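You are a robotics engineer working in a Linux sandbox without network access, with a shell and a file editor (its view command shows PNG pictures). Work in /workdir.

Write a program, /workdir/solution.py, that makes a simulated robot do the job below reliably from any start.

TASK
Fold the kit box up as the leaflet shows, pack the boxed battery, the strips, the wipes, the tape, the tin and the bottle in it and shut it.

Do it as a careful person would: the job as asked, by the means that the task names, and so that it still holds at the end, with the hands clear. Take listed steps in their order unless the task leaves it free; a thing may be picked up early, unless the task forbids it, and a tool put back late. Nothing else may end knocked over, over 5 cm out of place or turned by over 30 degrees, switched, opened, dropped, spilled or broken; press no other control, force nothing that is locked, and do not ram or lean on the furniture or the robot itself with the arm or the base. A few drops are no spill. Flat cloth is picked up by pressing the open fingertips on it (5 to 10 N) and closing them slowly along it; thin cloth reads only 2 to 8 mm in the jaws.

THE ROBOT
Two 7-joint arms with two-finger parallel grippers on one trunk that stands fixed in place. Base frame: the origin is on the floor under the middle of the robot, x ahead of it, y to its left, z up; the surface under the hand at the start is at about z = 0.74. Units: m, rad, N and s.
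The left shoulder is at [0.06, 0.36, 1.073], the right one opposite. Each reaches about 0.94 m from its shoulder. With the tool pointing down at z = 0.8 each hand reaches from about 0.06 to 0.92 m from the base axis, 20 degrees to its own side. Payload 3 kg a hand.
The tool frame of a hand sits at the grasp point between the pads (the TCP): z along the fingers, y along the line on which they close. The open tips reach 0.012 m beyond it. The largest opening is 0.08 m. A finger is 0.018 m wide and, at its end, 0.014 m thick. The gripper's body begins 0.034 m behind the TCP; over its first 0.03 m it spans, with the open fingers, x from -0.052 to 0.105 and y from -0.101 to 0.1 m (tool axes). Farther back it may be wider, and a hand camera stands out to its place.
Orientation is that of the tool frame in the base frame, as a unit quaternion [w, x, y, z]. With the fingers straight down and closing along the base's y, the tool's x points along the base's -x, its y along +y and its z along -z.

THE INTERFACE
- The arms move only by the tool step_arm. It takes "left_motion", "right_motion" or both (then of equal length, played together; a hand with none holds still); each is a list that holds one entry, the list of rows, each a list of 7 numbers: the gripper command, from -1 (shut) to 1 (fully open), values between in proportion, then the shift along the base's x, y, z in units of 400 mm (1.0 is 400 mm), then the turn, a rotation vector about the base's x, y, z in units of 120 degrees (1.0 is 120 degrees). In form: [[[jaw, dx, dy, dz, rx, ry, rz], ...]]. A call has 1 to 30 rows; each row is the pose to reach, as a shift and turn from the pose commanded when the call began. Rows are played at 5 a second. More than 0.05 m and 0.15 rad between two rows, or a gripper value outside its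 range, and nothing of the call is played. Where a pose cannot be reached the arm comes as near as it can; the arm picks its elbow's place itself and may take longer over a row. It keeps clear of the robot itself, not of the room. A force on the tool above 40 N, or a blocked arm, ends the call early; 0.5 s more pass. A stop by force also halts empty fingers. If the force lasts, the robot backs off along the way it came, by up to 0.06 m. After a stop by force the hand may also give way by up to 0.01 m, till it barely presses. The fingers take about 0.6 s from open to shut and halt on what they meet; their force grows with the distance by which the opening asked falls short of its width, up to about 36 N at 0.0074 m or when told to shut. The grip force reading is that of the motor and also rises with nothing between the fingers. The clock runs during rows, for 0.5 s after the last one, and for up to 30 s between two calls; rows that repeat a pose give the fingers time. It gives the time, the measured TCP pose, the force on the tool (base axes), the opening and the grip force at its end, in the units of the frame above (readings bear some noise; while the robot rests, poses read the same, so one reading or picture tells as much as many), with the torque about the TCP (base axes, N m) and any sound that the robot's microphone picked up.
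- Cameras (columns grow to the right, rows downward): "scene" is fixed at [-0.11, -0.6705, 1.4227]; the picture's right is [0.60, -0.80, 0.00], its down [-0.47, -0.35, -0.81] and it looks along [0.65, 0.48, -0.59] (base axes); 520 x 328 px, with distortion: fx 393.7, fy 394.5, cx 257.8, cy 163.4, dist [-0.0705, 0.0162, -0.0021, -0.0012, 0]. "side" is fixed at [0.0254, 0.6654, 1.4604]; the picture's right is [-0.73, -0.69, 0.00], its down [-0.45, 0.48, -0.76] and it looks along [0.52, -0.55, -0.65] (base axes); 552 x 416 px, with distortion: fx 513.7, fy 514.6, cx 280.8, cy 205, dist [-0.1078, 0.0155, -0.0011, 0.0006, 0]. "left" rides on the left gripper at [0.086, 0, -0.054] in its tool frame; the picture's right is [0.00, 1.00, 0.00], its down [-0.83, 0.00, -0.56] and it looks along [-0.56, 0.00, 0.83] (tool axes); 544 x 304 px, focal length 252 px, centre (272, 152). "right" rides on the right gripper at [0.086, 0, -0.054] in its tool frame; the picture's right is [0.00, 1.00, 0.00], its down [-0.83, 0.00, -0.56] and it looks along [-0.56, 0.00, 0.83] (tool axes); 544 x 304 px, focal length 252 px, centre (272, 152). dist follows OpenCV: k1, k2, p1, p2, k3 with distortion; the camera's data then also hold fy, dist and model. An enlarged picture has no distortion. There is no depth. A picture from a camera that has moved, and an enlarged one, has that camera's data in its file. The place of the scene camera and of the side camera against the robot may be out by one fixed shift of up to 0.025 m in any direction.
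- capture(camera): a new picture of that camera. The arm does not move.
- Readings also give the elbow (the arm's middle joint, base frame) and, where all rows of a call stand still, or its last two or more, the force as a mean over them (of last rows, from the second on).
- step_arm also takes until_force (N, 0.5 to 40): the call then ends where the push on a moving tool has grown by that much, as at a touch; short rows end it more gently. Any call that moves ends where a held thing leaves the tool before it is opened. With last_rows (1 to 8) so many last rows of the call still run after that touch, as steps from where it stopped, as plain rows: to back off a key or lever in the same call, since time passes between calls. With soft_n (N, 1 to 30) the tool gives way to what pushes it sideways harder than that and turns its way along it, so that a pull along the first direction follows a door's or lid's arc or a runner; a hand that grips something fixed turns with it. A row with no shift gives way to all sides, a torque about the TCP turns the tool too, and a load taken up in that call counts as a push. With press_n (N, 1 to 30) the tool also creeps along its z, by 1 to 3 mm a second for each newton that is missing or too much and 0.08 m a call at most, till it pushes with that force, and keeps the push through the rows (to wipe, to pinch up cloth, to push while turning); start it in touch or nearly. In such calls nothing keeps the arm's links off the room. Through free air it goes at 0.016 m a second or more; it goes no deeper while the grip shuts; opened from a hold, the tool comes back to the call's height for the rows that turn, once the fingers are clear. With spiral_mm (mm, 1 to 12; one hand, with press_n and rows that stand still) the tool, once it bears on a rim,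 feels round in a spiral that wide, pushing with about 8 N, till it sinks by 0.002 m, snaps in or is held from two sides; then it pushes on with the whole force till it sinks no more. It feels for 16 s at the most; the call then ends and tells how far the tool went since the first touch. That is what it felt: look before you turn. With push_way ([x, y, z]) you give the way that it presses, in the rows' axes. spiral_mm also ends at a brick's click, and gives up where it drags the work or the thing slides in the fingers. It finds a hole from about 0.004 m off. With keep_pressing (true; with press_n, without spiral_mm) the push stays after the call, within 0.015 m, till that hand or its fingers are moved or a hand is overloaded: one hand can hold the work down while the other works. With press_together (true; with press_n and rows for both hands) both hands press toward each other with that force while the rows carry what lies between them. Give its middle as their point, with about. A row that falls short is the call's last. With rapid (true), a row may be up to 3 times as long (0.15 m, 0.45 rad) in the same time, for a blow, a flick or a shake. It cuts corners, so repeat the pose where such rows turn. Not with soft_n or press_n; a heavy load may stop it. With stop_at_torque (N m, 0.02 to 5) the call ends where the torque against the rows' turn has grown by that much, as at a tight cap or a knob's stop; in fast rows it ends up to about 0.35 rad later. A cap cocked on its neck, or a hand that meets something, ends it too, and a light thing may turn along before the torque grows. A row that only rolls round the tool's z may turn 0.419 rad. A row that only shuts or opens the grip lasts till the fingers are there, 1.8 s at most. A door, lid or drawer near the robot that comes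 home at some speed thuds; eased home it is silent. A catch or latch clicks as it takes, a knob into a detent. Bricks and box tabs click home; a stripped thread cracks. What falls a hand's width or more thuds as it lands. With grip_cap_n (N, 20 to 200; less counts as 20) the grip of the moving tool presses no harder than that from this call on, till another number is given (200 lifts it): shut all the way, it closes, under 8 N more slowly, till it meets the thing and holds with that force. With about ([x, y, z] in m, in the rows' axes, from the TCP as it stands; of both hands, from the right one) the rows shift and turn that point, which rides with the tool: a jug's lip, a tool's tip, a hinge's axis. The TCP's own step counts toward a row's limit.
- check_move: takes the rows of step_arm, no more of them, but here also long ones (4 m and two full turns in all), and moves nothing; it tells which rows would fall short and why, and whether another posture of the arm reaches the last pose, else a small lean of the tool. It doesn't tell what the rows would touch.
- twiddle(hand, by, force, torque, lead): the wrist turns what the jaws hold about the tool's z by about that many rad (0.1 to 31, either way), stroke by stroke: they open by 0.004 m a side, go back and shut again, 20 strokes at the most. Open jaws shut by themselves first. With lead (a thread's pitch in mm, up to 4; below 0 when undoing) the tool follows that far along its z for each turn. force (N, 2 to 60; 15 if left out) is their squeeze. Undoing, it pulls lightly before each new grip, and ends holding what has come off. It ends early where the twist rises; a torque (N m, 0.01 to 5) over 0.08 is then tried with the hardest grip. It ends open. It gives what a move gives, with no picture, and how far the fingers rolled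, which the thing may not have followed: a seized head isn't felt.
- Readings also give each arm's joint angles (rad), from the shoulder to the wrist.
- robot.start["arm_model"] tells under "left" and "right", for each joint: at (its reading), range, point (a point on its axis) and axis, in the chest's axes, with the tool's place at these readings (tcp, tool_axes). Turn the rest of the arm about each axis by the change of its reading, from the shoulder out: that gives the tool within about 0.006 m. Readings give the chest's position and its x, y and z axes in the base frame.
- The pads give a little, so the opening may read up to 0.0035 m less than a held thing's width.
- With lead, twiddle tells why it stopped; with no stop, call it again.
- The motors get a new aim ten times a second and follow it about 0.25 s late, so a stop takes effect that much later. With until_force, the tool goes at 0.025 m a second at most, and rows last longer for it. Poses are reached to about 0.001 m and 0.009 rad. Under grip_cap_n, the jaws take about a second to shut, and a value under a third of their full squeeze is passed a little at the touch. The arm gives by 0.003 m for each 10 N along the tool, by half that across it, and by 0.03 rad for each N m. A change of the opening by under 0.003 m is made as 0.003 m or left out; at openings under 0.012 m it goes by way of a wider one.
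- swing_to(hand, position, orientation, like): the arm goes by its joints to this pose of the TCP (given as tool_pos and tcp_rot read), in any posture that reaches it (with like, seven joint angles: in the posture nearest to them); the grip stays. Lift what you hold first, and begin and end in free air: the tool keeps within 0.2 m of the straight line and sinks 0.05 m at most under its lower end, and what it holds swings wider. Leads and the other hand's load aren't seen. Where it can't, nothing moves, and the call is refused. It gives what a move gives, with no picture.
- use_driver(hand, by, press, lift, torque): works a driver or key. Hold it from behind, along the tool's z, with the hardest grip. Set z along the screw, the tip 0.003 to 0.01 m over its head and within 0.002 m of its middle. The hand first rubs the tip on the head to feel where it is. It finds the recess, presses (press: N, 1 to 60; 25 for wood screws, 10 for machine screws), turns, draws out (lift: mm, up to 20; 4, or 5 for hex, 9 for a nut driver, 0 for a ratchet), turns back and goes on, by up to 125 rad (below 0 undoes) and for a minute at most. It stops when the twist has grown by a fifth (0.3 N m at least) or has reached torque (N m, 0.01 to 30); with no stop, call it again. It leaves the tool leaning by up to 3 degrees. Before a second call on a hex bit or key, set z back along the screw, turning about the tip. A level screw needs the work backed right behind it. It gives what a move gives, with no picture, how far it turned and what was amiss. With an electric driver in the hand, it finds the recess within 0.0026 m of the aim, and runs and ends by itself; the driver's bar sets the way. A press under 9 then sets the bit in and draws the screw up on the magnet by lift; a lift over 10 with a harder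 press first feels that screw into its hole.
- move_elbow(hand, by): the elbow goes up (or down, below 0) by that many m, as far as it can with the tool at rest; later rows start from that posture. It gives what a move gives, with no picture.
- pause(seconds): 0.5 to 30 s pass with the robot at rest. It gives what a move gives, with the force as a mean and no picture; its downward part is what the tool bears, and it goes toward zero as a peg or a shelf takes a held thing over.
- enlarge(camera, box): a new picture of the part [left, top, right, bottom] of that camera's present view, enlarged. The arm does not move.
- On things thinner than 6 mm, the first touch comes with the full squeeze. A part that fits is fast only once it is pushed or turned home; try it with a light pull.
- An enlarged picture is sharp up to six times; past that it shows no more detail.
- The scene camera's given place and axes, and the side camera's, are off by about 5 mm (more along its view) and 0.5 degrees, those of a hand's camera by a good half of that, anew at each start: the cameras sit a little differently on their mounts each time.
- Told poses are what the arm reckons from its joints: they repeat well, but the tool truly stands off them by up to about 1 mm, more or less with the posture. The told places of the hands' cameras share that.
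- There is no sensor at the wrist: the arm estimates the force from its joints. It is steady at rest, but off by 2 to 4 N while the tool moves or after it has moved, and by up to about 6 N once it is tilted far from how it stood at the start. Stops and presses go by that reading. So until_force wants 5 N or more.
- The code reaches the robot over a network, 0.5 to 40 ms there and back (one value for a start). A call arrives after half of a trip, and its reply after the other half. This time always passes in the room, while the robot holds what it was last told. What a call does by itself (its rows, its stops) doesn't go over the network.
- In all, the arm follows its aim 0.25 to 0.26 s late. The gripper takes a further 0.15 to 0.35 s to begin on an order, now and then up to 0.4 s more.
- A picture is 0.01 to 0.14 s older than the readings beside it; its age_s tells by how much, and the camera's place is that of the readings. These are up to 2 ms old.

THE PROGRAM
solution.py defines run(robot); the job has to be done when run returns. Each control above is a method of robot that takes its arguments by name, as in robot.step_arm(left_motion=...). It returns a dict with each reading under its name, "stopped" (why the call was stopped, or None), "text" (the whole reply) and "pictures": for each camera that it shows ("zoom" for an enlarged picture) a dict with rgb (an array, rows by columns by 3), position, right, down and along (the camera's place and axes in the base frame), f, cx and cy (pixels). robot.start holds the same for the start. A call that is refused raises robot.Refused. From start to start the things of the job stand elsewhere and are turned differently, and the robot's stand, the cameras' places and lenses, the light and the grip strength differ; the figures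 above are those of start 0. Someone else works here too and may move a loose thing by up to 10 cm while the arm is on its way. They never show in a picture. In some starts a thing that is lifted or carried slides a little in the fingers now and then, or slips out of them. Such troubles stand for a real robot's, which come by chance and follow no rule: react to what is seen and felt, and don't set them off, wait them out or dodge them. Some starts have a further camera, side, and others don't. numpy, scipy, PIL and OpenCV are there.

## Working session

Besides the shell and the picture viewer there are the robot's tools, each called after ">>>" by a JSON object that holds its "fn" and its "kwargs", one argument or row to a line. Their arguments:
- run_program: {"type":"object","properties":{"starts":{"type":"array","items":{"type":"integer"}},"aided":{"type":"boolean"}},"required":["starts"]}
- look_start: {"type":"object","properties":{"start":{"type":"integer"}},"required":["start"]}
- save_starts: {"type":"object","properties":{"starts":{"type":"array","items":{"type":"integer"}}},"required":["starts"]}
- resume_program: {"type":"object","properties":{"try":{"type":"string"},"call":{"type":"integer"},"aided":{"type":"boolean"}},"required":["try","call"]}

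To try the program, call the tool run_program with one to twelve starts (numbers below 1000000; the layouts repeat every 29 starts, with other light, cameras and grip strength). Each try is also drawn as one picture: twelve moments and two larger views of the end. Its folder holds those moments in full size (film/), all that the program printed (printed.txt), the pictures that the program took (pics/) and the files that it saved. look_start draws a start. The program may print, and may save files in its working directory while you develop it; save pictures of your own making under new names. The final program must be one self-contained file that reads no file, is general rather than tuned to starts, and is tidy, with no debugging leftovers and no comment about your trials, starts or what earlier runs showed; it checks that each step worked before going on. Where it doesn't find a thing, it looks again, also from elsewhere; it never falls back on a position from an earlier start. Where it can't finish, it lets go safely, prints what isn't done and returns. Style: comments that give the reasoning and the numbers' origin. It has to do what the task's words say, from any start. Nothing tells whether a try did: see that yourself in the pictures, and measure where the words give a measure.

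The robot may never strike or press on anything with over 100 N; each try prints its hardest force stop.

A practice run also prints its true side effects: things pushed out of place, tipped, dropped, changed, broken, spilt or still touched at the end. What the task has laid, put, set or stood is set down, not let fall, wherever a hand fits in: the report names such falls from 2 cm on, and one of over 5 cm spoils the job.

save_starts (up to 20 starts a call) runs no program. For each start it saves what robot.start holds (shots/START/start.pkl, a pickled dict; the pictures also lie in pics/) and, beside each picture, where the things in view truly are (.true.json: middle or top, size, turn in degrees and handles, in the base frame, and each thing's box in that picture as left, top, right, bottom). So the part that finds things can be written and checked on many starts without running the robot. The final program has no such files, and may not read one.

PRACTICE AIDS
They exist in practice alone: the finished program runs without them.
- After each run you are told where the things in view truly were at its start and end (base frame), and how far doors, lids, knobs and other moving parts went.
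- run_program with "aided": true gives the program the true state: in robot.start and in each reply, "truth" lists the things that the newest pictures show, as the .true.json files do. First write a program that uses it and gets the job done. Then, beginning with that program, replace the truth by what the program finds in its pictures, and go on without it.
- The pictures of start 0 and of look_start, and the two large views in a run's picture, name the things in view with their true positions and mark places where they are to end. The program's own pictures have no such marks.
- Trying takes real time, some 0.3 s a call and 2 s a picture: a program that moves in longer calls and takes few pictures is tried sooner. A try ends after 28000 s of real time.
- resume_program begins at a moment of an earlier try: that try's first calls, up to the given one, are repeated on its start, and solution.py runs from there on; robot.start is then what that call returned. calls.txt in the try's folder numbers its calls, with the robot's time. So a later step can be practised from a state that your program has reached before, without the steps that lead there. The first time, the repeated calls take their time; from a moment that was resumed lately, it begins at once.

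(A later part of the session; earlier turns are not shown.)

```bash
cd /workdir && cat dev/vision.py dev/things.py
```

```text
# ---------------------------------------------------------------- the blank

def both_ways(half):
    """A panel that is symmetric about the v axis, from the corners on its +u side."""
    return half + [(-u, v) for u, v in half[::-1]]


def make_panels():
    """name: (parent, point on the crease, heading from the crease to the free edge, flat outline)."""
    panels = {
        'floor': (None, None, None, both_ways([(106.5, -89), (106.5, 89)])),
        'front': ('floor', (0, -89), -90, both_ways([(107, -139), (107, -89)])),
        'top': ('front', (0, -139), -90, both_ways([(103.3, -146), (103.3, -139)])),
        'inner': ('top', (0, -146), -90, both_ways([(41, -194.3), (43, -197.3), (73, -197.3), (75, -194.3), (101.3, -194.3), (103.3, -146)])),
        'back': ('floor', (0, 89), 90, both_ways([(106, 89), (106, 139)])),
        'lid': ('back', (0, 139), 90, both_ways([(102.7, 139), (102.7, 307)])),
        'flap': ('lid', (0, 307), 90, both_ways([(97.5, 307), (85.5, 348.2)]))}
    for s, end in ((1, 'near'), (-1, 'far')):
        def side(*corners):
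            return [(s * u, v) for u, v in corners[::s]]
        panels[end + ' side'] = ('floor', (s * 106.5, 0), 90 - s * 90,
                                 side((106.5, -85.7), (156.5, -85.7), (156.5, 85.7), (106.5, 85.7)))
        panels[end + ' front ear'] = (end + ' side', (0, -85.7), -90,
                                      side((109.5, -145.7), (144.5, -145.7), (154.5, -125.5), (154.5, -85.7), (109.5, -85.7)))
        panels[end + ' back ear'] = (end + ' side', (0, 85.7), 90,
                                     side((109.5, 85.7), (154.5, 85.7), (154.5, 123), (144.5, 143), (109.5, 143)))
        panels[end + ' wing'] = ('lid', (s * 102, 0), 90 - s * 90,
                                 side((102, 146), (111, 147), (121, 154), (136, 175.5), (143.8, 191.5), (143.8, 284.5), (102, 300)))
    return panels


PANELS = make_panels()


def rim_samples(outline, spacing=7.0):
    """Points along an anticlockwise outline (corners left out) and the outline's direction there."""
    points, ways = [], []
    for a, b in zip(np.array(outline, float), np.roll(outline, -1, 0)):
        length = np.linalg.norm(b - a)
        n = max(1, int(length / spacing))
        points += [np.r_[a + (b - a) * (k + 0.5) / n, 0] for k in range(n)]
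        ways += [np.r_[(b - a) / length, 0]] * n
    return np.array(points), np.array(ways)


RIMS = {name: rim_samples(panel[3]) for name, panel in PANELS.items()}
CORNERS = {name: np.array([(u, v, 0.0) for u, v in panel[3]]) for name, panel in PANELS.items()}


def unfold(place, folds):
    """Rotation and offset that take each flat panel's middle plane to the base frame."""
    frames = {}
    for name, (parent, crease, out, _) in PANELS.items():
        if parent is None:
            frames[name] = place.axes, place.point([0, 0, CARD / 2])
            continue
        R, t = frames[parent]
        fold, crease = turn(heading(out - 90), folds.get(name, 0)), np.r_[crease, 0.0]
        frames[name] = R @ fold, t + R @ (crease - fold @ crease)
    return frames


def solids(place, folds):
    """The corners of each panel's two faces, in the base frame."""
    return [np.vstack([CORNERS[name] + [0, 0, w] for w in (-CARD / 2, CARD / 2)]) @ R.T + t
            for name, (R, t) in unfold(place, folds).items()]


# ---------------------------------------------------------------- pictures

class View:
    """One picture of a hand's camera, balanced so that the grey table reads 1 in each colour."""

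    def __init__(self, picture, hand, mount, robot_parts):
        self.hand, self.f = hand, picture['f']
        self.middle = np.array([picture['cx'], picture['cy']]) - 0.5
        self.told = np.array(picture['position']) * 1000, np.column_stack([picture[k] for k in ('right', 'down', 'along')])
        self.mount(mount)
        self.colours = None
        rgb = cv2.GaussianBlur(np.array(picture['rgb'], np.float32), (0, 0), 0.7)
        self.free = self.cover(robot_parts, grow=4) == 0
        # The grey fingers give the light's cast roughly: their cooler half, as card close by tints them.
        own, pixels = rgb[::2, ::2][~self.free[::2, ::2]], rgb[::3, ::3][self.free[::3, ::3]]
        own, pixels = own[own.mean(1) >= np.median(own.mean(1))], pixels[(pixels.mean(1) > 45) & (pixels.mean(1) < 190)]
        own = own / own.mean(1, keepdims=True)
        grey = 110 * np.median(own[own[:, 0] - own[:, 2] <= np.median(own[:, 0] - own[:, 2])], 0)
        for spread in (0.2, 0.15):
            plain = pixels[np.ptp(pixels / grey, axis=1) < spread * (pixels / grey).mean(1)]
            grey = np.median(plain, 0) if len(plain) > 50 else grey
        self.rgb = rgb / grey
        r, g, b = cv2.split(self.rgb)
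        self.light = (r + g + b) / 3
        self.warmth = r - b
        self.green = (g - (r + b) / 2) / (self.light + 0.1)
        self.card = (self.warmth > 0.2 * (self.light + 0.1)) & (self.warmth < 0.8 * self.light) & (abs(self.green) < 0.12)

    def mount(self, error):
        """Takes out the camera's error on its mount: a shift (mm) and a turn (degrees) in its own axes."""
        place, axes = self.told
        self.place, self.axes = place + axes @ error[:3], axes @ turn(error[3:], 1)

    def depth(self, points):
        return (points - self.place) @ self.axes[:, 2]

    def pixel(self, points):
        q = (points - self.place) @ self.axes
        return self.middle + self.f * q[..., :2] / np.maximum(q[..., 2:], 5)

    def ground(self, pixels, z):
        ray = np.concatenate([(pixels - self.middle) / self.f, np.ones(np.shape(pixels)[:-1] + (1,))], -1) @ self.axes.T
        return self.place + ray * (z - self.place[2]) / np.minimum(ray[..., 2:], -0.05)

    def cover(self, bodies, grow=0):
        """Where convex bodies (each given by its corners) lie in the picture."""
        mask = np.zeros((int(self.middle[1] * 2 + 1), int(self.middle[0] * 2 + 1)), np.uint8)
        for corners in bodies:
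            d = self.depth(corners) - 15
            ahead, behind = corners[d > 0], corners[d <= 0]
            if len(ahead) and len(behind):
                share = (d[d > 0, None] / (d[d > 0, None] - d[None, d <= 0]))[..., None]
                ahead = np.vstack([ahead, (ahead[:, None] * (1 - share) + behind[None] * share).reshape(-1, 3)])
            if len(ahead):
                cv2.fillConvexPoly(mask, cv2.convexHull(np.int32(self.pixel(ahead) * 8)), 1, shift=3)
        return cv2.dilate(mask, np.ones((2 * grow + 1,) * 2, np.uint8))

    @staticmethod
    def read(image, pixels):
        """The image's values at these pixels (rows by columns by 2), 0 outside it."""
        return cv2.remap(np.float32(image), np.float32(pixels), None, cv2.INTER_LINEAR)

    def plan(self, image, xs, ys, z):
        """The image as seen from above on the level z: rows along x, columns along y."""
        return self.read(image, self.pixel(np.stack([*np.meshgrid(xs, ys, indexing='ij'), np.full((len(xs), len(ys)), z)], -1)))


def outline_matches(view, place, folds, reach):
    """Pairs points of the box's outline with the card's edge in the picture, up to `reach` pixels off."""
    frames, names, local, points, ways, outward = unfold(place, folds), [], [], [], [], []
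    for name, (R, t) in frames.items():
        rim, way = RIMS[name]
        out = np.cross(way, [0, 0, 1]) @ R.T
        sight = view.place - (rim @ R.T + t)
        # The outline is that of the face turned to the camera. Cut edges are dark, unless they face up into the light.
        face = np.sign(sight @ R[:, 2]) * np.where((out[:, 2] > 0.5) & ((sight * out).sum(1) > 0), -1, 1)
        rim = rim + np.outer(face, [0, 0, CARD / 2])
        names += [name] * len(rim)
        local.append(rim), points.append(rim @ R.T + t), ways.append(way @ R.T), outward.append(out)
    names, local, points, ways, outward = np.array(names), *map(np.vstack, (local, points, ways, outward))
    at = view.pixel(points)
    normal = (view.pixel(points + ways) - at) @ [[0, -1], [1, 0]]
    normal *= np.sign(((view.pixel(points + outward) - at) * normal).sum(1, keepdims=True))
    normal /= np.linalg.norm(normal, axis=1, keepdims=True) + 1e-9
    steps = np.arange(-reach - 3, reach + 3.1, 0.5)
    lines = at[:, None] + steps[:, None] * normal[:, None]
    # Only edges against the table count: 4 to 9 mm farther out, the box must have ended.
    beyond = at[:, None] + (np.array([4.0, 6.5, 9])[:, None] * view.f / np.maximum(view.depth(points), 40)[:, None, None] + 1) * normal[:, None]
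    free = view.read(view.free, lines) > 0.99
    seen = (view.read(view.cover(solids(place, folds)), beyond).max(1) == 0) & (view.depth(points) > 40)
    seen &= free[:, abs(steps) <= 3].all(1)
    warmth, card = view.read(view.warmth, lines), view.read(view.card, lines) > 0.5
    drop = (warmth[:, :-4] - warmth[:, 4:])[:, 4:-4]
    valid = card[:, :-12] & ~card[:, 12:] & free[:, :-12] & free[:, 12:]
    steps = steps[6:-6]
    k = np.argmax(drop * valid * (1 - 0.5 * abs(steps) / reach), 1)
    rows = np.arange(len(k))
    found = seen & valid[rows, k] & (drop[rows, k] > 0.06)
    share = np.maximum(drop - 0.5 * drop[rows, k, None], 0) * (abs(steps - steps[k, None]) <= 2) + 1e-9
    edge = at + normal * ((share * steps).sum(1) / share.sum(1))[:, None]
    # The card is known to about 0.6 mm, which close by counts for more than the picture's one pixel.
    normal /= np.hypot(1, 0.6 * view.f / np.maximum(view.depth(points), 40))[:, None]
    return dict(names=names[found], local=local[found], edge=edge[found], normal=normal[found], seen=names[seen])


def misses(view, match, frames):
    """How far, in pixels, each matched point of the outline lies from its edge."""
    points = np.empty_like(match['local'])
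    for name, (R, t) in frames.items():
        mine = match['names'] == name
        points[mine] = match['local'][mine] @ R.T + t
    return ((view.pixel(points) - match['edge']) * match['normal']).sum(1)


def fit_box(views, place, folds, slack, mounts=None, reaches=(14, 8, 4, 3), off=40):
    """Fits the box's place, the folds named in `slack` (each with its spread in degrees) and, if given, the mounts."""
    loose, hands = list(slack), list(mounts or ())
    start = np.r_[place.origin[:2], place.yaw, [folds.get(name, 0) for name in loose], np.zeros(6 * len(hands))]
    spread = np.r_[off, off, off / 3, [slack[name] for name in loose], [2, 2, 3, 0.3, 0.3, 0.3] * len(hands)]

    def model(x):
        for k, hand in enumerate(hands):
            mounts[hand] = x[3 + len(loose) + 6 * k:][:6]
        for view in views if hands else ():
            view.mount(mounts[view.hand])
        return Frame(*x[:3], place.mirror), {**folds, **dict(zip(loose, x[3:]))}

    def residuals(x):
        frames = unfold(*model(x))
        return np.concatenate([misses(view, match, frames) for view, match in zip(views, matches)])

    x = start.copy()
    for reach in reaches:
        matches = [outline_matches(view, *model(x), reach) for view in views]
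        r = residuals(x)
        J = np.column_stack([(residuals(x + 0.1 * e) - r) / 0.1 for e in np.eye(len(x))])
        step = np.zeros(len(x))
        for scale in (reach, reach / 2, reach / 4, reach / 4):
            # Neighbouring points share their errors, so each counts as if it were 2 pixels unsure.
            weight = 0.25 / (1 + ((r + J @ step) / scale) ** 2) ** 2
            H = J.T * weight @ J + np.diag(spread ** -2)
            step = np.linalg.solve(H, (start - x) / spread ** 2 - J.T * weight @ r)
        x += step
    matches, unsure = [outline_matches(view, *model(x), reaches[-1]) for view in views], np.sqrt(np.diag(np.linalg.inv(H)))
    share = (abs(residuals(x)) < 1.5).sum() / max(sum(len(match['seen']) for match in matches), 30)
    misfit = sum(((view.cover(solids(*model(x))) > 0) != view.card)[view.free].sum() for view in views)
    return Fit(*model(x), share, max(*unsure[:2], 2 * unsure[2]), misfit)


# The share of the outline that is found, the place's uncertainty in mm, and the pixels that box and card don't have in common.
Fit = collections.namedtuple('Fit', 'place folds share unsure misfit')


def search_box(views, place, folds, yaws):
    """The place, anywhere on the table, where the box's shape covers the most card and the least else."""
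    cell, z = 8.0, place.origin[2]
    xs, ys, n = np.arange(-300, 1500, cell), np.arange(-1000, 1000, cell), 60
    plans = [view.plan(np.where(view.card, 1, -1) * view.free, xs, ys, z) for view in views]
    best = (-np.inf, place)
    for yaw in yaws:
        bodies, score = solids(Frame(*place.origin[:2], yaw, place.mirror), folds), 0
        for view, plan in zip(views, plans):
            shape = np.zeros((2 * n + 1,) * 2, np.float32)
            for corners in bodies:
                shadow = view.place + (corners - view.place) * (view.place[2] - z) / np.maximum(view.place[2] - corners[:, 2:], 20)
                cv2.fillConvexPoly(shape, cv2.convexHull(np.int32(((shadow - place.origin)[:, 1::-1] / cell + n) * 8)), 1, shift=3)
            score = score + cv2.matchTemplate(plan, shape, cv2.TM_CCORR)
        i, j = np.unravel_index(score.argmax(), score.shape)
        best = max(best, (score[i, j], Frame(xs[i + n], ys[j + n], yaw, place.mirror)), key=lambda b: b[0])
    return best[1]


def lid_slope(views, place):
    """A lid that is nearly shut lies within the box's outline, but its print shows its height to two cameras.

    Answers with the slope (180 is level) at which the print lies alike in both pictures, and how alike that is.
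    """
    print_on_lid, best = block(np.arange(-90, 91, 1.5), np.arange(200, 300, 1.5), (-CARD / 2,)), (-1, 0)
    for slope in np.arange(160, 186, 0.5):
        R, t = unfold(place, dict(back=88, lid=slope - 88))['lid']
        pixels = [view.pixel(print_on_lid @ R.T + t)[None] for view in views]
        free = np.all([view.read(view.free, at) > 0.99 for view, at in zip(views, pixels)], 0)
        if free.mean() > 0.3:
            best = max(best, (np.corrcoef([view.read(view.light, at)[free] for view, at in zip(views, pixels)])[0, 1], slope))
    return best[::-1]


# ---------------------------------------------------------------- the things to pack

# Length, width and height, and the colour that gives each away.
ITEMS = {'battery': (102, 48, 17, 'black'), 'strips': (70, 40, 16, 'purple'), 'wipes': (58, 46, 18, 'green'),
         'tape': (44, 44, 20, 'orange'), 'tin': (40, 40, 18, 'white'), 'bottle': (70, 30, 18, 'blue')}
ROUND = ('tape', 'tin')
Spot = collections.namedtuple('Spot', 'middle yaw score')


def footprints(name, yaw):
    """The item's convex parts seen from above, about its middle; the bottle is a body and a cap."""
    length, width = ITEMS[name][:2]
    if name in ROUND:
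        return [np.array([heading(a) * width / 2 for a in range(0, 360, 15)])]
    parts = ((-35, 15, 15), (15, 35, 7)) if name == 'bottle' else ((-length / 2, length / 2, width / 2),)
    return [block((a, b), (-half, half), (0,)) @ turn(UP, yaw).T for a, b, half in parts]


def colours(view):
    r, g, b = cv2.split(view.rgb)
    light = view.light + 0.1
    plain = np.ptp(view.rgb, axis=2) < 0.13
    return dict(black=plain & (view.light < 0.53), dark=plain & (view.light < 0.68),
                purple=np.minimum(r, b) - g > 0.1 * light, green=g - np.maximum(r, b) > 0.14 * light,
                orange=(view.warmth > 0.66 * light) & (r - g > 0.33 * light), blue=(b - g > 0.22 * light) & (g > r),
                white=(view.light > 1.33) & (abs(view.warmth) < 0.2 * light), glare=view.light > 1.55)


def filled(mask, convex=False):
    """The mask with its cracks closed and its holes filled."""
    mask = cv2.morphologyEx(np.uint8(mask), cv2.MORPH_CLOSE, np.ones((3 + 2 * convex,) * 2, np.uint8))
    for outline in cv2.findContours(mask, cv2.RETR_EXTERNAL, cv2.CHAIN_APPROX_SIMPLE)[0]:
        cv2.fillPoly(mask, [cv2.convexHull(outline) if convex else outline], 1)
    return mask


def fit_item(view, name, evidence, middle, yaws, cell, reach):
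    """Slides the item's outline over the picture as seen from above on the level of the item's top."""
    length, _, height, _ = ITEMS[name]
    top = middle + UP * height / 2
    shrink = 1 - height / (view.place[2] - top[2] + height)
    slant = (view.place - top)[:2] * (1 - shrink)
    n, m = int((length * 0.56 + min(np.linalg.norm(slant), 45) + 6) / cell), int(reach / cell)
    steps = np.arange(-n - m, n + m + 1) * cell
    plan = view.plan(evidence, top[0] + steps, top[1] + steps, top[2])
    best, rim = Spot(middle, 0, -1), np.ones((2 * round(4.4 / cell) + 1,) * 2, np.uint8)
    for yaw in yaws:
        face, body = np.zeros((2, 2 * n + 1, 2 * n + 1), np.uint8)
        for part in footprints(name, yaw):
            for image, corners in ((face, part[:, :2]), (body, np.vstack([part[:, :2], part[:, :2] * shrink + slant]))):
                cv2.fillConvexPoly(image, cv2.convexHull(np.int32((corners[:, ::-1] / cell + n) * 16)), 1, shift=4)
        # The sides of the tin and the bottle are about as grey as the table, so they tell nothing.
        inside, around = face if name in ('tin', 'bottle') else body, cv2.dilate(body, rim) - body
        score = cv2.matchTemplate(plan, np.float32(inside / inside.sum() - around / max(around.sum(), 1)), cv2.TM_CCORR) / 2
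        i, j = np.unravel_index(score.argmax(), score.shape)
        if score[i, j] > best.score:
            best = Spot(middle + np.array([i - m, j - m, 0]) * cell, yaw, float(score[i, j]))
    return best


def find_item(view, name, level, near=None, radius=np.inf, key=None):
    """Every place where the picture shows the item lying on the given level, with a score of up to 1."""
    length, width, height = ITEMS[name][:3]
    key = key or ITEMS[name][3]
    if view.colours is None:
        view.colours = colours(view)
    has = view.colours
    # The cartons bear white print and an orange stripe; the tape's top may be lost in glare.
    main = (has[key] | has['glare'] & ~has['white'] if name == 'tape' else has[key]) & view.free
    more = False if name in ROUND else has['white'] if name == 'bottle' else has['orange'] | has['white']
    seeds = filled(main, convex=key in ('orange', 'purple', 'green', 'dark'))
    evidence = np.where(filled(seeds | more & view.free), 1, -1) * view.free
    _, _, stats, centres = cv2.connectedComponentsWithStats(seeds)
    spots = []
    for area, centre in zip(stats[1:, 4], centres[1:]):
        middle = view.ground(centre, level + height / 2)
        size = area * (view.depth(middle) / view.f) ** 3 * view.f / (view.place[2] - middle[2]) / (300 if key == 'blue' else length * width)
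        if area < 12 or not 0.3 < size < 4 or near is not None and np.linalg.norm((middle - near)[:2]) > radius + length / 2:
            continue
        turns = [0] if name in ROUND else np.arange(0, 360 if name == 'bottle' else 180, 10)
        spot = fit_item(view, name, evidence, middle, turns, 2.5, 35)
        for span in (6, 2) if spot.score > 0.35 else ():
            turns = [0] if name in ROUND else spot.yaw + np.linspace(-span, span, 5)
            spot = fit_item(view, name, evidence, spot.middle, turns, 0.8, 5)
        steps, top = np.arange(-38, 39, 2.0), spot.middle + UP * height / 2
        if name != 'tin' or view.plan(has['blue'], top[0] + steps, top[1] + steps, top[2]).mean() < 0.005:
            spots.append(spot)
    # Black turns to dark grey in a reflection, but shadows are dark grey too: the better of both readings counts.
    spots = sorted(spots + (find_item(view, name, level, near, radius, 'dark') if key == 'black' else []), key=lambda s: -s.score)
    return [spot for k, spot in enumerate(spots) if all(np.linalg.norm(spot.middle - s.middle) > 25 for s in spots[:k])]


def agree(views, name, level, possible):
    """Where the pictures agree that the item lies: look-alikes off the table's level shift from view to view."""
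    spots = [(spot, view) for view in views for spot in find_item(view, name, level) if spot.score > 0.45 and possible(spot.middle)]
    groups = [[(other, view) for other, view in spots if np.linalg.norm(other.middle - spot.middle) < 14] for spot, _ in spots]
    group = max(groups, key=lambda g: sum(spot.score - 0.55 for spot, _ in g), default=[])
    if not any(spot.score > 0.7 for spot, _ in group):
        return None
    return max(group, key=lambda g: g[0].score - np.linalg.norm(g[0].middle - g[1].place) / 2000)[0]


# ---------------------------------------------------------------- the room

class Leaflet:
    """The leaflet's stand: a wedge, 193 mm deep and 265 mm high, behind the foot of its printed face."""

    def __init__(self, a, b, level):
        self.half, self.middle = np.linalg.norm(b - a) / 2, np.r_[(a + b) / 2, level]
        self.axes = turn(UP, np.degrees(np.arctan2(*(b - a)[::-1])) - 90)

    def gap(self, points):
        """How far each point is from it, at least."""
        deep, aside, high = np.moveaxis((points - self.middle) @ self.axes, -1, 0)
        slope = (abs(deep - 96.5) - 96.5 * (1 - high / 265)) * cos(20)
        return np.where((slope > 0) & (abs(aside) > self.half), np.hypot(slope, abs(aside) - self.half),
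                        np.maximum(slope, abs(aside) - self.half))


def find_leaflet(views, box):
    """Seen from above, only the foot of the big white sheet lies at the same place in all the pictures."""
    level, cell = box.origin[2], 3.0
    xs, ys, points = np.arange(box.origin[0], 1250, cell), np.arange(-650, 650, cell), []
    for view in views:
        white = view.plan(filled((view.light > 1.33) & (abs(view.warmth) < 0.2 * view.light) & view.free), xs, ys, level) > 0.5
        white = cv2.morphologyEx(np.uint8(white), cv2.MORPH_OPEN, np.ones((3, 3), np.uint8))
        _, labels, stats, _ = cv2.connectedComponentsWithStats(white)
        sheet = (labels > 0) & (stats[labels, 4] * cell ** 2 > 8000)
        first, free = sheet.argmax(0), view.plan(view.free, xs, ys, level) > 0.99
        points += [(xs[i] - cell / 2, ys[j]) for j, i in enumerate(first) if i > 3 and free[i - 3, j]]
    points, best = np.array(points).reshape(-1, 2), []
    for angle in np.arange(-35, 35, 1.0) if len(points) else ():
        across = points @ heading(angle)[:2]
        counts, bins = np.histogram(across, np.arange(0, 1500, 3))
        peak = bins[np.convolve(counts, [1, 1, 1], 'same').argmax()] + 1.5
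        best = max(best, points[abs(across - peak) < 5], key=len)
    if len(best) < 60:
        return None
    best = best[np.argsort(best[:, 1])]
    best = max(np.split(best, np.flatnonzero(np.diff(best[:, 1]) > 40) + 1), key=len)
    line = np.polyfit(best[:, 1], best[:, 0], 1)
    return Leaflet(*[np.array([np.polyval(line, y), y]) for y in best[[0, -1], 1]], level)


def find_table_edge(views, box):
    """The table's near edge, as (x at y = 0, slope): a long step in brightness, at the same place in all the pictures."""
    xs, ys = np.arange(190, box.origin[0] - 40, 2.0), np.arange(-560, 440, 5.0)
    steps, best = [], (0, None)
    for view in views:
        plain = cv2.erode(np.uint8(view.free & ~view.card), np.ones((5, 5), np.uint8))
        light = np.where(view.plan(plain, xs, ys, box.origin[2]) > 0.99, view.plan(view.light, xs, ys, box.origin[2]), np.nan)
        steps.append(np.nan_to_num(np.clip(abs(light[4:] - light[:-4]) - 0.02, 0, 0.08)))
    for slope in np.arange(-0.1, 0.101, 0.01):
        shear = np.float32([[1, 0, 0], [-slope * 2.5, 1, -slope * ys[0] / 2]])
        score = sum(np.sqrt(cv2.warpAffine(step, shear, step.shape[::-1]).sum(1)) for step in steps)
        best = max(best, (score.max(), (xs[2 + score.argmax()], slope)), key=lambda b: b[0])
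    return best[1]
```

```bash
cd /workdir && cat dev/plan.py dev/dbg.py dev/xw.py dev/x.py dev/mk.sh
```

```text
def find_clutter(views, box, leaflet, edge, items):
    """Whatever else stands on the table, as columns of points: places where no picture shows the plain top."""
    xs, ys = np.arange(edge[0] + 30, 1000, 12.0), np.arange(-850, 750, 12.0)
    odd = seen = 0
    for view in views:
        free = view.plan(view.free, xs, ys, TABLE) > 0.99
        other = (np.ptp(view.rgb, axis=2) > 0.25 * view.light) | (abs(view.light - 1) > 0.35)
        odd, seen = odd + free * (view.plan(filled(other), xs, ys, TABLE) > 0.5), seen + free
    cells = block(xs, ys, (TABLE,))[((odd == seen) & (seen > 1)).ravel()]
    cells = cells[(leaflet.gap(cells) > 40) & (Floor({}).gap(box.local(cells)) > 25)]
    for name, spot in items.items():
        cells = cells[np.linalg.norm(cells - spot.middle, axis=1) > ITEMS[name][0] * 0.6 + 25]
    return np.vstack([cells + UP * w for w in (20, 70, 130)])


# ---------------------------------------------------------------- making room

# Where the finger comes down beside each panel's free edge (u range, v range).
FINGER_ROOM = {'near side': ((156, 182), (-85, 85)), 'far side': ((-182, -156), (-85, 50)),
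               'near wing': ((143, 176), (238, 286)), 'far wing': ((-169, -143), (192, 292)),
               'front': ((-16, 16), (-240, -194)), 'flap': ((-20, 20), (348, 378))}
# Where each step takes a hand (0: F, 1: B) farthest out and nearest to the leaflet: fingertips and camera's heading.
FAR_WORK = (('far side', 0, (-173, 35, 0), 0), ('far front ear', 0, (-108, -124, 20), -90), ('far back ear', 1, (-108, 124, 20), 90),
            ('near wing', 0, (-82, 140, 0), -90), ('far wing', 1, (-160, 276, 0), 0),
            ('lid', 0, (-60, 40, 10), -90), ('lid', 1, (-60, 40, 10), -90), ('lid', 1, (-40, -26, 10), 0))
# Where they come nearest to the shoulders.
NEAR_WORK = (('near front ear', 0, (108, -124, 0)), ('near wing', 1, (166, 274, 0)), ('lid', 1, (0, 300, 0)))
# With the fingers straight down at the table, the wrist gets about 805 mm from the shoulder's axis.
REACH = 785


class Floor:
    """The part of the table that the box covers with these folds, and that the fingers need at the panels to be folded."""

    def __init__(self, folds=None, to_fold=()):
        free, origin = np.ones((400, 500), np.uint8), Frame(0, 0, 0)
        card = [] if folds is None else [origin.local(s) for s in solids(origin, folds)]
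        for corners in card + [block(*FINGER_ROOM[n], (0,)) for n in to_fold if n in FINGER_ROOM]:
            cv2.fillConvexPoly(free, cv2.convexHull(np.int32(np.round(corners[:, 1::-1] / 2 + 200))), 0)
        self.map = np.minimum(cv2.distanceTransform(free, cv2.DIST_L2, 5), 500) * 2

    def gap(self, local):
        cell = np.clip(np.int32(np.round(local[..., :2] / 2 + 200)), 0, (399, 499))
        return self.map[cell[..., 0], cell[..., 1]]


def item_points(name, spot):
    """Points round the item's top."""
    points = np.vstack(footprints(name, spot.yaw))
    if name not in ROUND:
        points = np.vstack([points * (1 - k) + np.roll(points, shift, 0) * k for k in (0, 0.25, 0.5, 0.75) for shift in (1, 2)])
    return points + spot.middle + UP * ITEMS[name][2] / 2


def box_points(place, folds):
    frames = unfold(place, folds)
    points = [RIMS[name][0] @ R.T + t for name, (R, t) in frames.items()]
    return np.vstack(points + [block(range(-90, 91, 20), range(150, 300, 20), (0,)) @ frames['lid'][0].T + frames['lid'][1]])


def slide_way(start, goal, share):
    """Places (x, y, yaw) on the way from one to the other."""
    return start + (goal - start) * share


def plan_place(box, folds, to_fold, leaflet, edge, span, items, misses):
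    """The best place to work on the box, away from those where the arms fell short, and the items that lie in the way."""
    square, may_move = 0 if box.mirror else 180, 'near side' not in to_fold
    now = np.r_[box.origin[:2], square + wrap(box.yaw - square)]
    places = np.vstack([now, block(np.arange(380, 650, 8), np.arange(-168, 170, 12), square + np.arange(-12, 13, 3)) if may_move else now])
    side = np.array([-1.0 if box.mirror else 1.0, 1])

    def spin(points, yaws):
        c, s = cos(yaws)[:, None], sin(yaws)[:, None]
        return np.stack([c * points[..., 0] - s * points[..., 1], s * points[..., 0] + c * points[..., 1]], -1)

    def placed(local, where=places):
        local = np.array(local, float)
        flat = spin(local[:, :2] * side, where[:, 2]) + where[:, None, :2]
        return np.concatenate([flat, np.broadcast_to(TABLE + local[:, 2:], flat.shape[:2] + (1,))], -1)

    def on_table(local):
        points = placed(local)
        return (points[..., 0] - edge[0] - edge[1] * points[..., 1]).min(1)

    def short(value, needed, wanted):
        # The place that the box has is judged 6 mm more leniently, or it would be moved again and again.
        return 100 * (value + 6 * (np.arange(len(value)) == 0) < needed) + np.maximum(wanted - value, 0) / 12

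    work = [(HANDS[int(k != box.mirror)], p, camera) for name, k, p, camera in FAR_WORK if name in to_fold]
    cost = short(leaflet.gap(placed(np.vstack([hand_corners(p, attitude(camera)) for _, p, camera in work]))).min(1), 10, 25)
    cost += short(on_table([(106, -89, 0), (106, 89, 0), (70, 300, 0)]), 10, 30)
    ends = placed([(0, -195, 0), (0, 340, 0)])[..., 1]
    cost += short(np.minimum(ends - span[0], span[1] - ends).min(1), -60, -20)
    for hand in HANDS:
        wrists = placed([p for mine, p, _ in work if mine == hand])[..., :2]
        cost += 1.5 * short(REACH - np.linalg.norm(wrists - SHOULDERS[hand], axis=2).max(1), 0, 60)
    for name, k, p in NEAR_WORK:
        reach = np.linalg.norm(placed([p])[:, 0, :2] - SHOULDERS[HANDS[int(k != box.mirror)]], axis=1)
        cost += 1.5 * short(reach, 266, 310) * (name in to_fold)
    # Turned too far one way, the arms would meet at the far side; the other way and close to the trunk, at the near wing.
    askew = (places[:, 2] - square) * side[0]
    cost += 100 * (abs(askew - 5) > 11.5) + 30 * (askew > (places[:, 0] - 395) / 8) * ('near wing' in to_fold)
    cost += (askew / 8) ** 2 + ((places[:, 1] * side[0] - 50) / 80) ** 2
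    # Close to its shoulder, B's wrist swings out into F's way to the far side.
    cost += 30 * (np.linalg.norm(places[:, :2] - SHOULDERS[HANDS[not box.mirror]], axis=1) < 510) * ('far side' in to_fold)
    cost += sum(60 * np.exp(-((places[:, :2] - miss[:2]) ** 2).sum(1) / 40 ** 2) for miss in misses)
    cost[0] -= 4 if 'far side' in to_fold else 10
    best = np.argsort(cost)[:1500]
    places, cost = places[best], cost[best]

    # Card that starts nearer than 8 mm to something must only not come any nearer.
    body, room, shares = Floor(folds), Floor(None, to_fold if may_move else to_fold[:1]), np.linspace(0, 1, 9)
    outline = box.local(box_points(box, folds))[::6]
    gaps = np.array([leaflet.gap(placed(outline, slide_way(now, places, k))).min(1) for k in shares])
    cost += 20 * np.maximum(np.minimum(gaps[0] - 1, 8) - gaps, 0).max(0)
    blocked = {}
    for name, spot in items.items():
        def gap(floor, where):
            return floor.gap(spin(item_points(name, spot)[:, :2] - where[:, None, :2], -where[:, 2]) * side).min(1)
        gaps = np.array([gap(body, slide_way(now, places, k)) for k in shares])
        blocked[name] = (gaps.min(0) < np.clip(gaps[0] - 1, 1, 8)) & (best != 0) | (gap(room, places) < 4)
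        cost += 5 * blocked[name]
    k = cost.argmin()
    return Frame(*places[k], box.mirror) if best[k] else box, [name for name in items if blocked[name][k]], cost[k]
import pickle, copy, time, traceback
from PIL import Image
def log(*a):
    with open('log.txt','a') as f: print(*a,file=f)
SH={'lid flap':'flap','right lid wing':'Rwing','left lid wing':'Lwing','lid':'lid','left front ear':'LFe','right front ear':'RFe','left back ear':'LBe','right back ear':'RBe','back wall':'back','left side':'Ls','right side':'Rs','front wall':'front','wall top':'top','inner wall':'inner'}
def things(r):
    t=r.get('truth') or []
    return t['things'] if isinstance(t,dict) else t
def tr(r):
    o={}
    for x in things(r):
        n=x['name']
        if n=='kit box': o['box']=(x['centre'],x['yaw'],x['tilt'])
        elif 'now' in x and n.startswith('kit box'): o[SH[n[8:]]]=x['now']
    return o
def freeze(v):
    if isinstance(v,(Frame,Leaflet)): return ('@obj',type(v).__name__,copy.deepcopy(v.__dict__))
    if isinstance(v,Spot): return ('@spot',tuple(v))
    if isinstance(v,dict): return {k:freeze(x) for k,x in v.items()}
    return v if isinstance(v,np.ndarray) and v.size>100 else copy.deepcopy(v)
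def thaw(v):
    if isinstance(v,tuple) and v and isinstance(v[0],str) and v[0]=='@obj':
        o=object.__new__(globals()[v[1]]); o.__dict__.update(v[2]); return o
    if isinstance(v,tuple) and v and isinstance(v[0],str) and v[0]=='@spot': return Spot(*v[1])
    if isinstance(v,dict): return {k:thaw(x) for k,x in v.items()}
    return copy.deepcopy(v)
class Spy:
    """counts calls, keeps the newest reply and the program state before each call"""
    def __init__(s,robot,n0=0,states=None):
        s._r=robot; s.n=n0; s.start=robot.start; s.Refused=robot.Refused; s.reply=robot.start; s.states=states or {}; s.job=None; s.known={}; s.pics=[]
    def mark(s):
        if s.job is not None:
            a=s.job.arms
            s.states[s.n]=dict(arms=copy.deepcopy(dict(aim=a.aim,jaw=a.jaw,unsure=a.unsure,clicks=a.clicks,last={k:v for k,v in a.last.items() if k not in('pictures','arm_model','truth')})),job=freeze({k:v for k,v in s.job.__dict__.items() if k not in('arms','robot')}))
    def __getattr__(s,name):
        f=getattr(s._r,name)
        def call(**kw):
            s.mark(); r=f(**kw); s.n+=1; s.reply=r
            s.known.update({x['name']:dict(x,n=s.n) for x in things(r)})
            if r.get('stopped') and 'as much as was asked' not in r['stopped']: log(f'   #{s.n} STOP',r['stopped'][:160])
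            for l in r.get('text','').split('\n'):
                if any(w in l.lower() for w in('sound','heard','short','click','thud','out of reach')): log(f'   #{s.n} {l[:220]}')
            return r
        return call
    def dump(s):
        s.mark(); pickle.dump(s.states,open('states.pkl','wb')); pickle.dump(s.pics,open('views.pkl','wb'))
def keep(job,picture,hand):
    spy=job.robot
    spy.pics.append(dict(n=spy.n,picture=dict(picture,rgb=np.array(picture['rgb'],np.uint8)),hand=hand,reading={k:v for k,v in job.arms.last.items() if k not in('pictures','arm_model','truth')},truth=things(spy.reply),mount=job.mounts[hand].copy(),folds=dict(job.folds),box=freeze(getattr(job,'box',None))))
LAST={}
def show(job,tag,*hands):
    a=job.arms; spy=a.robot; t=tr(spy.reply); s=f"#{spy.n} {tag}: t={a.last['clock']:.0f} "
    for h in hands:
        p,R=job.box.unpose(a.pose(h)); F=job.box.axes.T@a.force(h)
        s+=f"{h[0]}({p[0]:.1f},{p[1]:.1f},{p[2]:.1f}) F({F[0]:.0f},{F[1]:.0f},{F[2]:.0f}) op{a.opening(h):.1f} "
    bx=t.pop('box',None)
    if bx:
        d=job.box.local(np.array(bx[0])*1000); e=wrap(bx[1]-job.box.yaw)
        if np.hypot(*d[:2])>1.5 or abs(e)>1 or bx[2]: s+=f"off({d[0]:.0f},{d[1]:.0f},{e:.0f}d,tilt{bx[2]}) "
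    s+=' '.join(f'{k}={v:.0f}' for k,v in t.items() if abs(v-LAST.get(k,0))>1.5); LAST.update({k:v for k,v in t.items() if abs(v-LAST.get(k,0))>1.5})
    log(s)
def true_frame(r):
    """box pose from the truth, yaw refined with the pivots of parts hinged on the floor"""
    T={x['name']:x for x in things(r)}; b=T['kit box']; c=np.array(b['centre'][:2])*1000; yaw=b['yaw']
    P={'left side':(-106.5,0),'right side':(106.5,0),'front wall':(0,-89),'back wall':(0,89)}
    num=0; den=1/0.29**2
    for n,q in P.items():
        x=T.get('kit box '+n)
        if x:
            d=np.array(x['pivot'][:2])*1000-c; e=(np.degrees(np.arctan2(d[1],d[0])-np.arctan2(q[1],q[0]))-yaw+180)%360-180
            w=(np.hypot(*q)*np.pi/180/0.41)**2; num+=w*e; den+=w
    yaw+=num/den
    return Frame(c[0],c[1],yaw,mirror=abs((yaw+180)%360-180)<90)
def true_folds(ts,mirror):
    o={}
    for x in ts:
        if 'now' in x and x['name'].startswith('kit box'):
            n=x['name'][8:].replace('lid ','').replace('wall top','top').replace(' wall','')
            o[n.replace('right','far' if mirror else 'near').replace('left','near' if mirror else 'far')]=x['now']
    return o
def seen(job,tag,fit,views):
    spy=job.robot; s=f"#{spy.n} {tag} share {fit.share:.2f} +-{fit.unsure:.1f} moved {np.round(job.box.local(fit.place.origin)[:2],1).tolist()},{wrap(fit.place.yaw-job.box.yaw):.1f}"
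    ts=[x for x in spy.known.values() if x['n']>spy.n-len(views)]; tf=true_folds(ts,job.box.mirror)
    if any(x['name']=='kit box' for x in ts):
        T=true_frame({'truth':ts}); s+=f" err {np.round(T.local(fit.place.origin)[:2],1).tolist()},{wrap(fit.place.yaw-T.yaw):.1f}"
    if tag=='inspect': s+=' '+' '.join(f"{k}={v:.0f}"+(f"/{tf[k]:.0f}" if k in tf else '') for k,v in fit.folds.items() if abs(v-job.folds.get(k,0))>1.5 or abs(v-tf.get(k,v))>3)
    log(s)
def item_seen(job,name,spots,view):
    x=job.robot.known.get('boxed battery' if name=='battery' else name)
    log('  seen',name,[(round(s.score,2),np.round(s.middle-np.array(x['centre'])*1000,1).tolist() if x else s.middle.round().tolist(),round(wrap(s.yaw-x['yaw'],180)) if x and name not in ROUND else 0) for s in spots],(job.box.local(np.array(x['centre'])*1000).round().tolist(),x['tilt']) if x else '')
def sheet(ims,name,cols=3):
    ims=list(ims)
    if not ims: return
    while len(ims)%cols and len(ims)>cols: ims.append(ims[0]*0)
    Image.fromarray(np.vstack([np.hstack(ims[i:i+cols]) for i in range(0,len(ims),cols)])).save(name)
def harness(robot,body,resume=None):
    n0,states=0,None
    if resume:
        states={k:v for k,v in pickle.load(open(f'/workdir/runs/{resume[0]}/states.pkl','rb')).items() if k<=resume[1]}; n0=resume[1]
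    spy=Spy(robot,n0,states)
    if resume: spy.start={**states[n0]['arms']['last'],**robot.start}
    job=Job(spy)
    if resume:
        st=copy.deepcopy(states[n0]); a=job.arms; a.aim,a.jaw,a.unsure,a.clicks=[st['arms'][k] for k in('aim','jaw','unsure','clicks')]; job.__dict__.update(thaw(st['job']))
    spy.job=job
    try: body(job)
    except Exception: log(traceback.format_exc())
    finally: spy.dump()
def zoom(job,name,centre,half=110,cam='scene'):
    pic=job.robot.capture(camera=cam)['pictures'][cam]
    q=np.column_stack([pic[k] for k in('right','down','along')]).T@(job.box.point(centre)-np.array(pic['position'])*1000)
    x,y=pic['cx']+pic['f']*q[0]/q[2],pic['cy']+pic['f']*q[1]/q[2]; h=half*pic['f']/q[2]
    z=job.robot.enlarge(camera=cam,box=[int(x-1.3*h),int(y-h),int(x+1.3*h),int(y+h)])['pictures']['zoom']
    Image.fromarray(np.uint8(z['rgb'])).save(name+'.png')
def allangles(job):
    log('    ',{SH[n[8:]]:(x['now'],x['n']) for n,x in job.robot.known.items() if 'now' in x and n.startswith('kit box') and x['n']>=job.robot.n-2})
def body(j):
    j.work()
def run(robot): harness(robot,body)
def body(j):
    self=j; arms,F,B=j.arms,j.F,j.B
    def lifting(slope, lid=8):
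        return self.on_lid(slope - lid, lid, 152, attitude(90, np.clip(60 - slope * 2 / 3, 0, 45), 90), [-9, 0, 0])
    p, R = self.box.unpose(lifting(25))
    self.hover({B: (p + [0, 35, 0], R, 0)}, 200)
    self.descend(B, p + [0, 35, 0], R)
    j.robot.capture(camera='scene')
    for slope in (25,35,45,52,60,68,75,82,88,102):
        arms.move(B,lifting(slope,12 if slope>90 else 8),step=10)
        show(j,f'slope {slope}',B,F); allangles(j)
        if slope in(45,75,102):
            for cam in ('scene','side'):
                with contextlib.suppress(j.robot.Refused): zoom(j,f'{cam}{slope}',[0,90,60],130,cam)
            allangles(j)
def run(robot): harness(robot,body,('068_start126',441))
#!/bin/bash
cd /workdir; cat dev/core.py dev/dbg.py dev/vision.py dev/things.py dev/plan.py dev/job.py dev/x.py > solution.py; python3 -c "exec(open('solution.py').read())"; python3 -m pyflakes solution.py 2>/dev/null | grep -i undefined; date +%T
```

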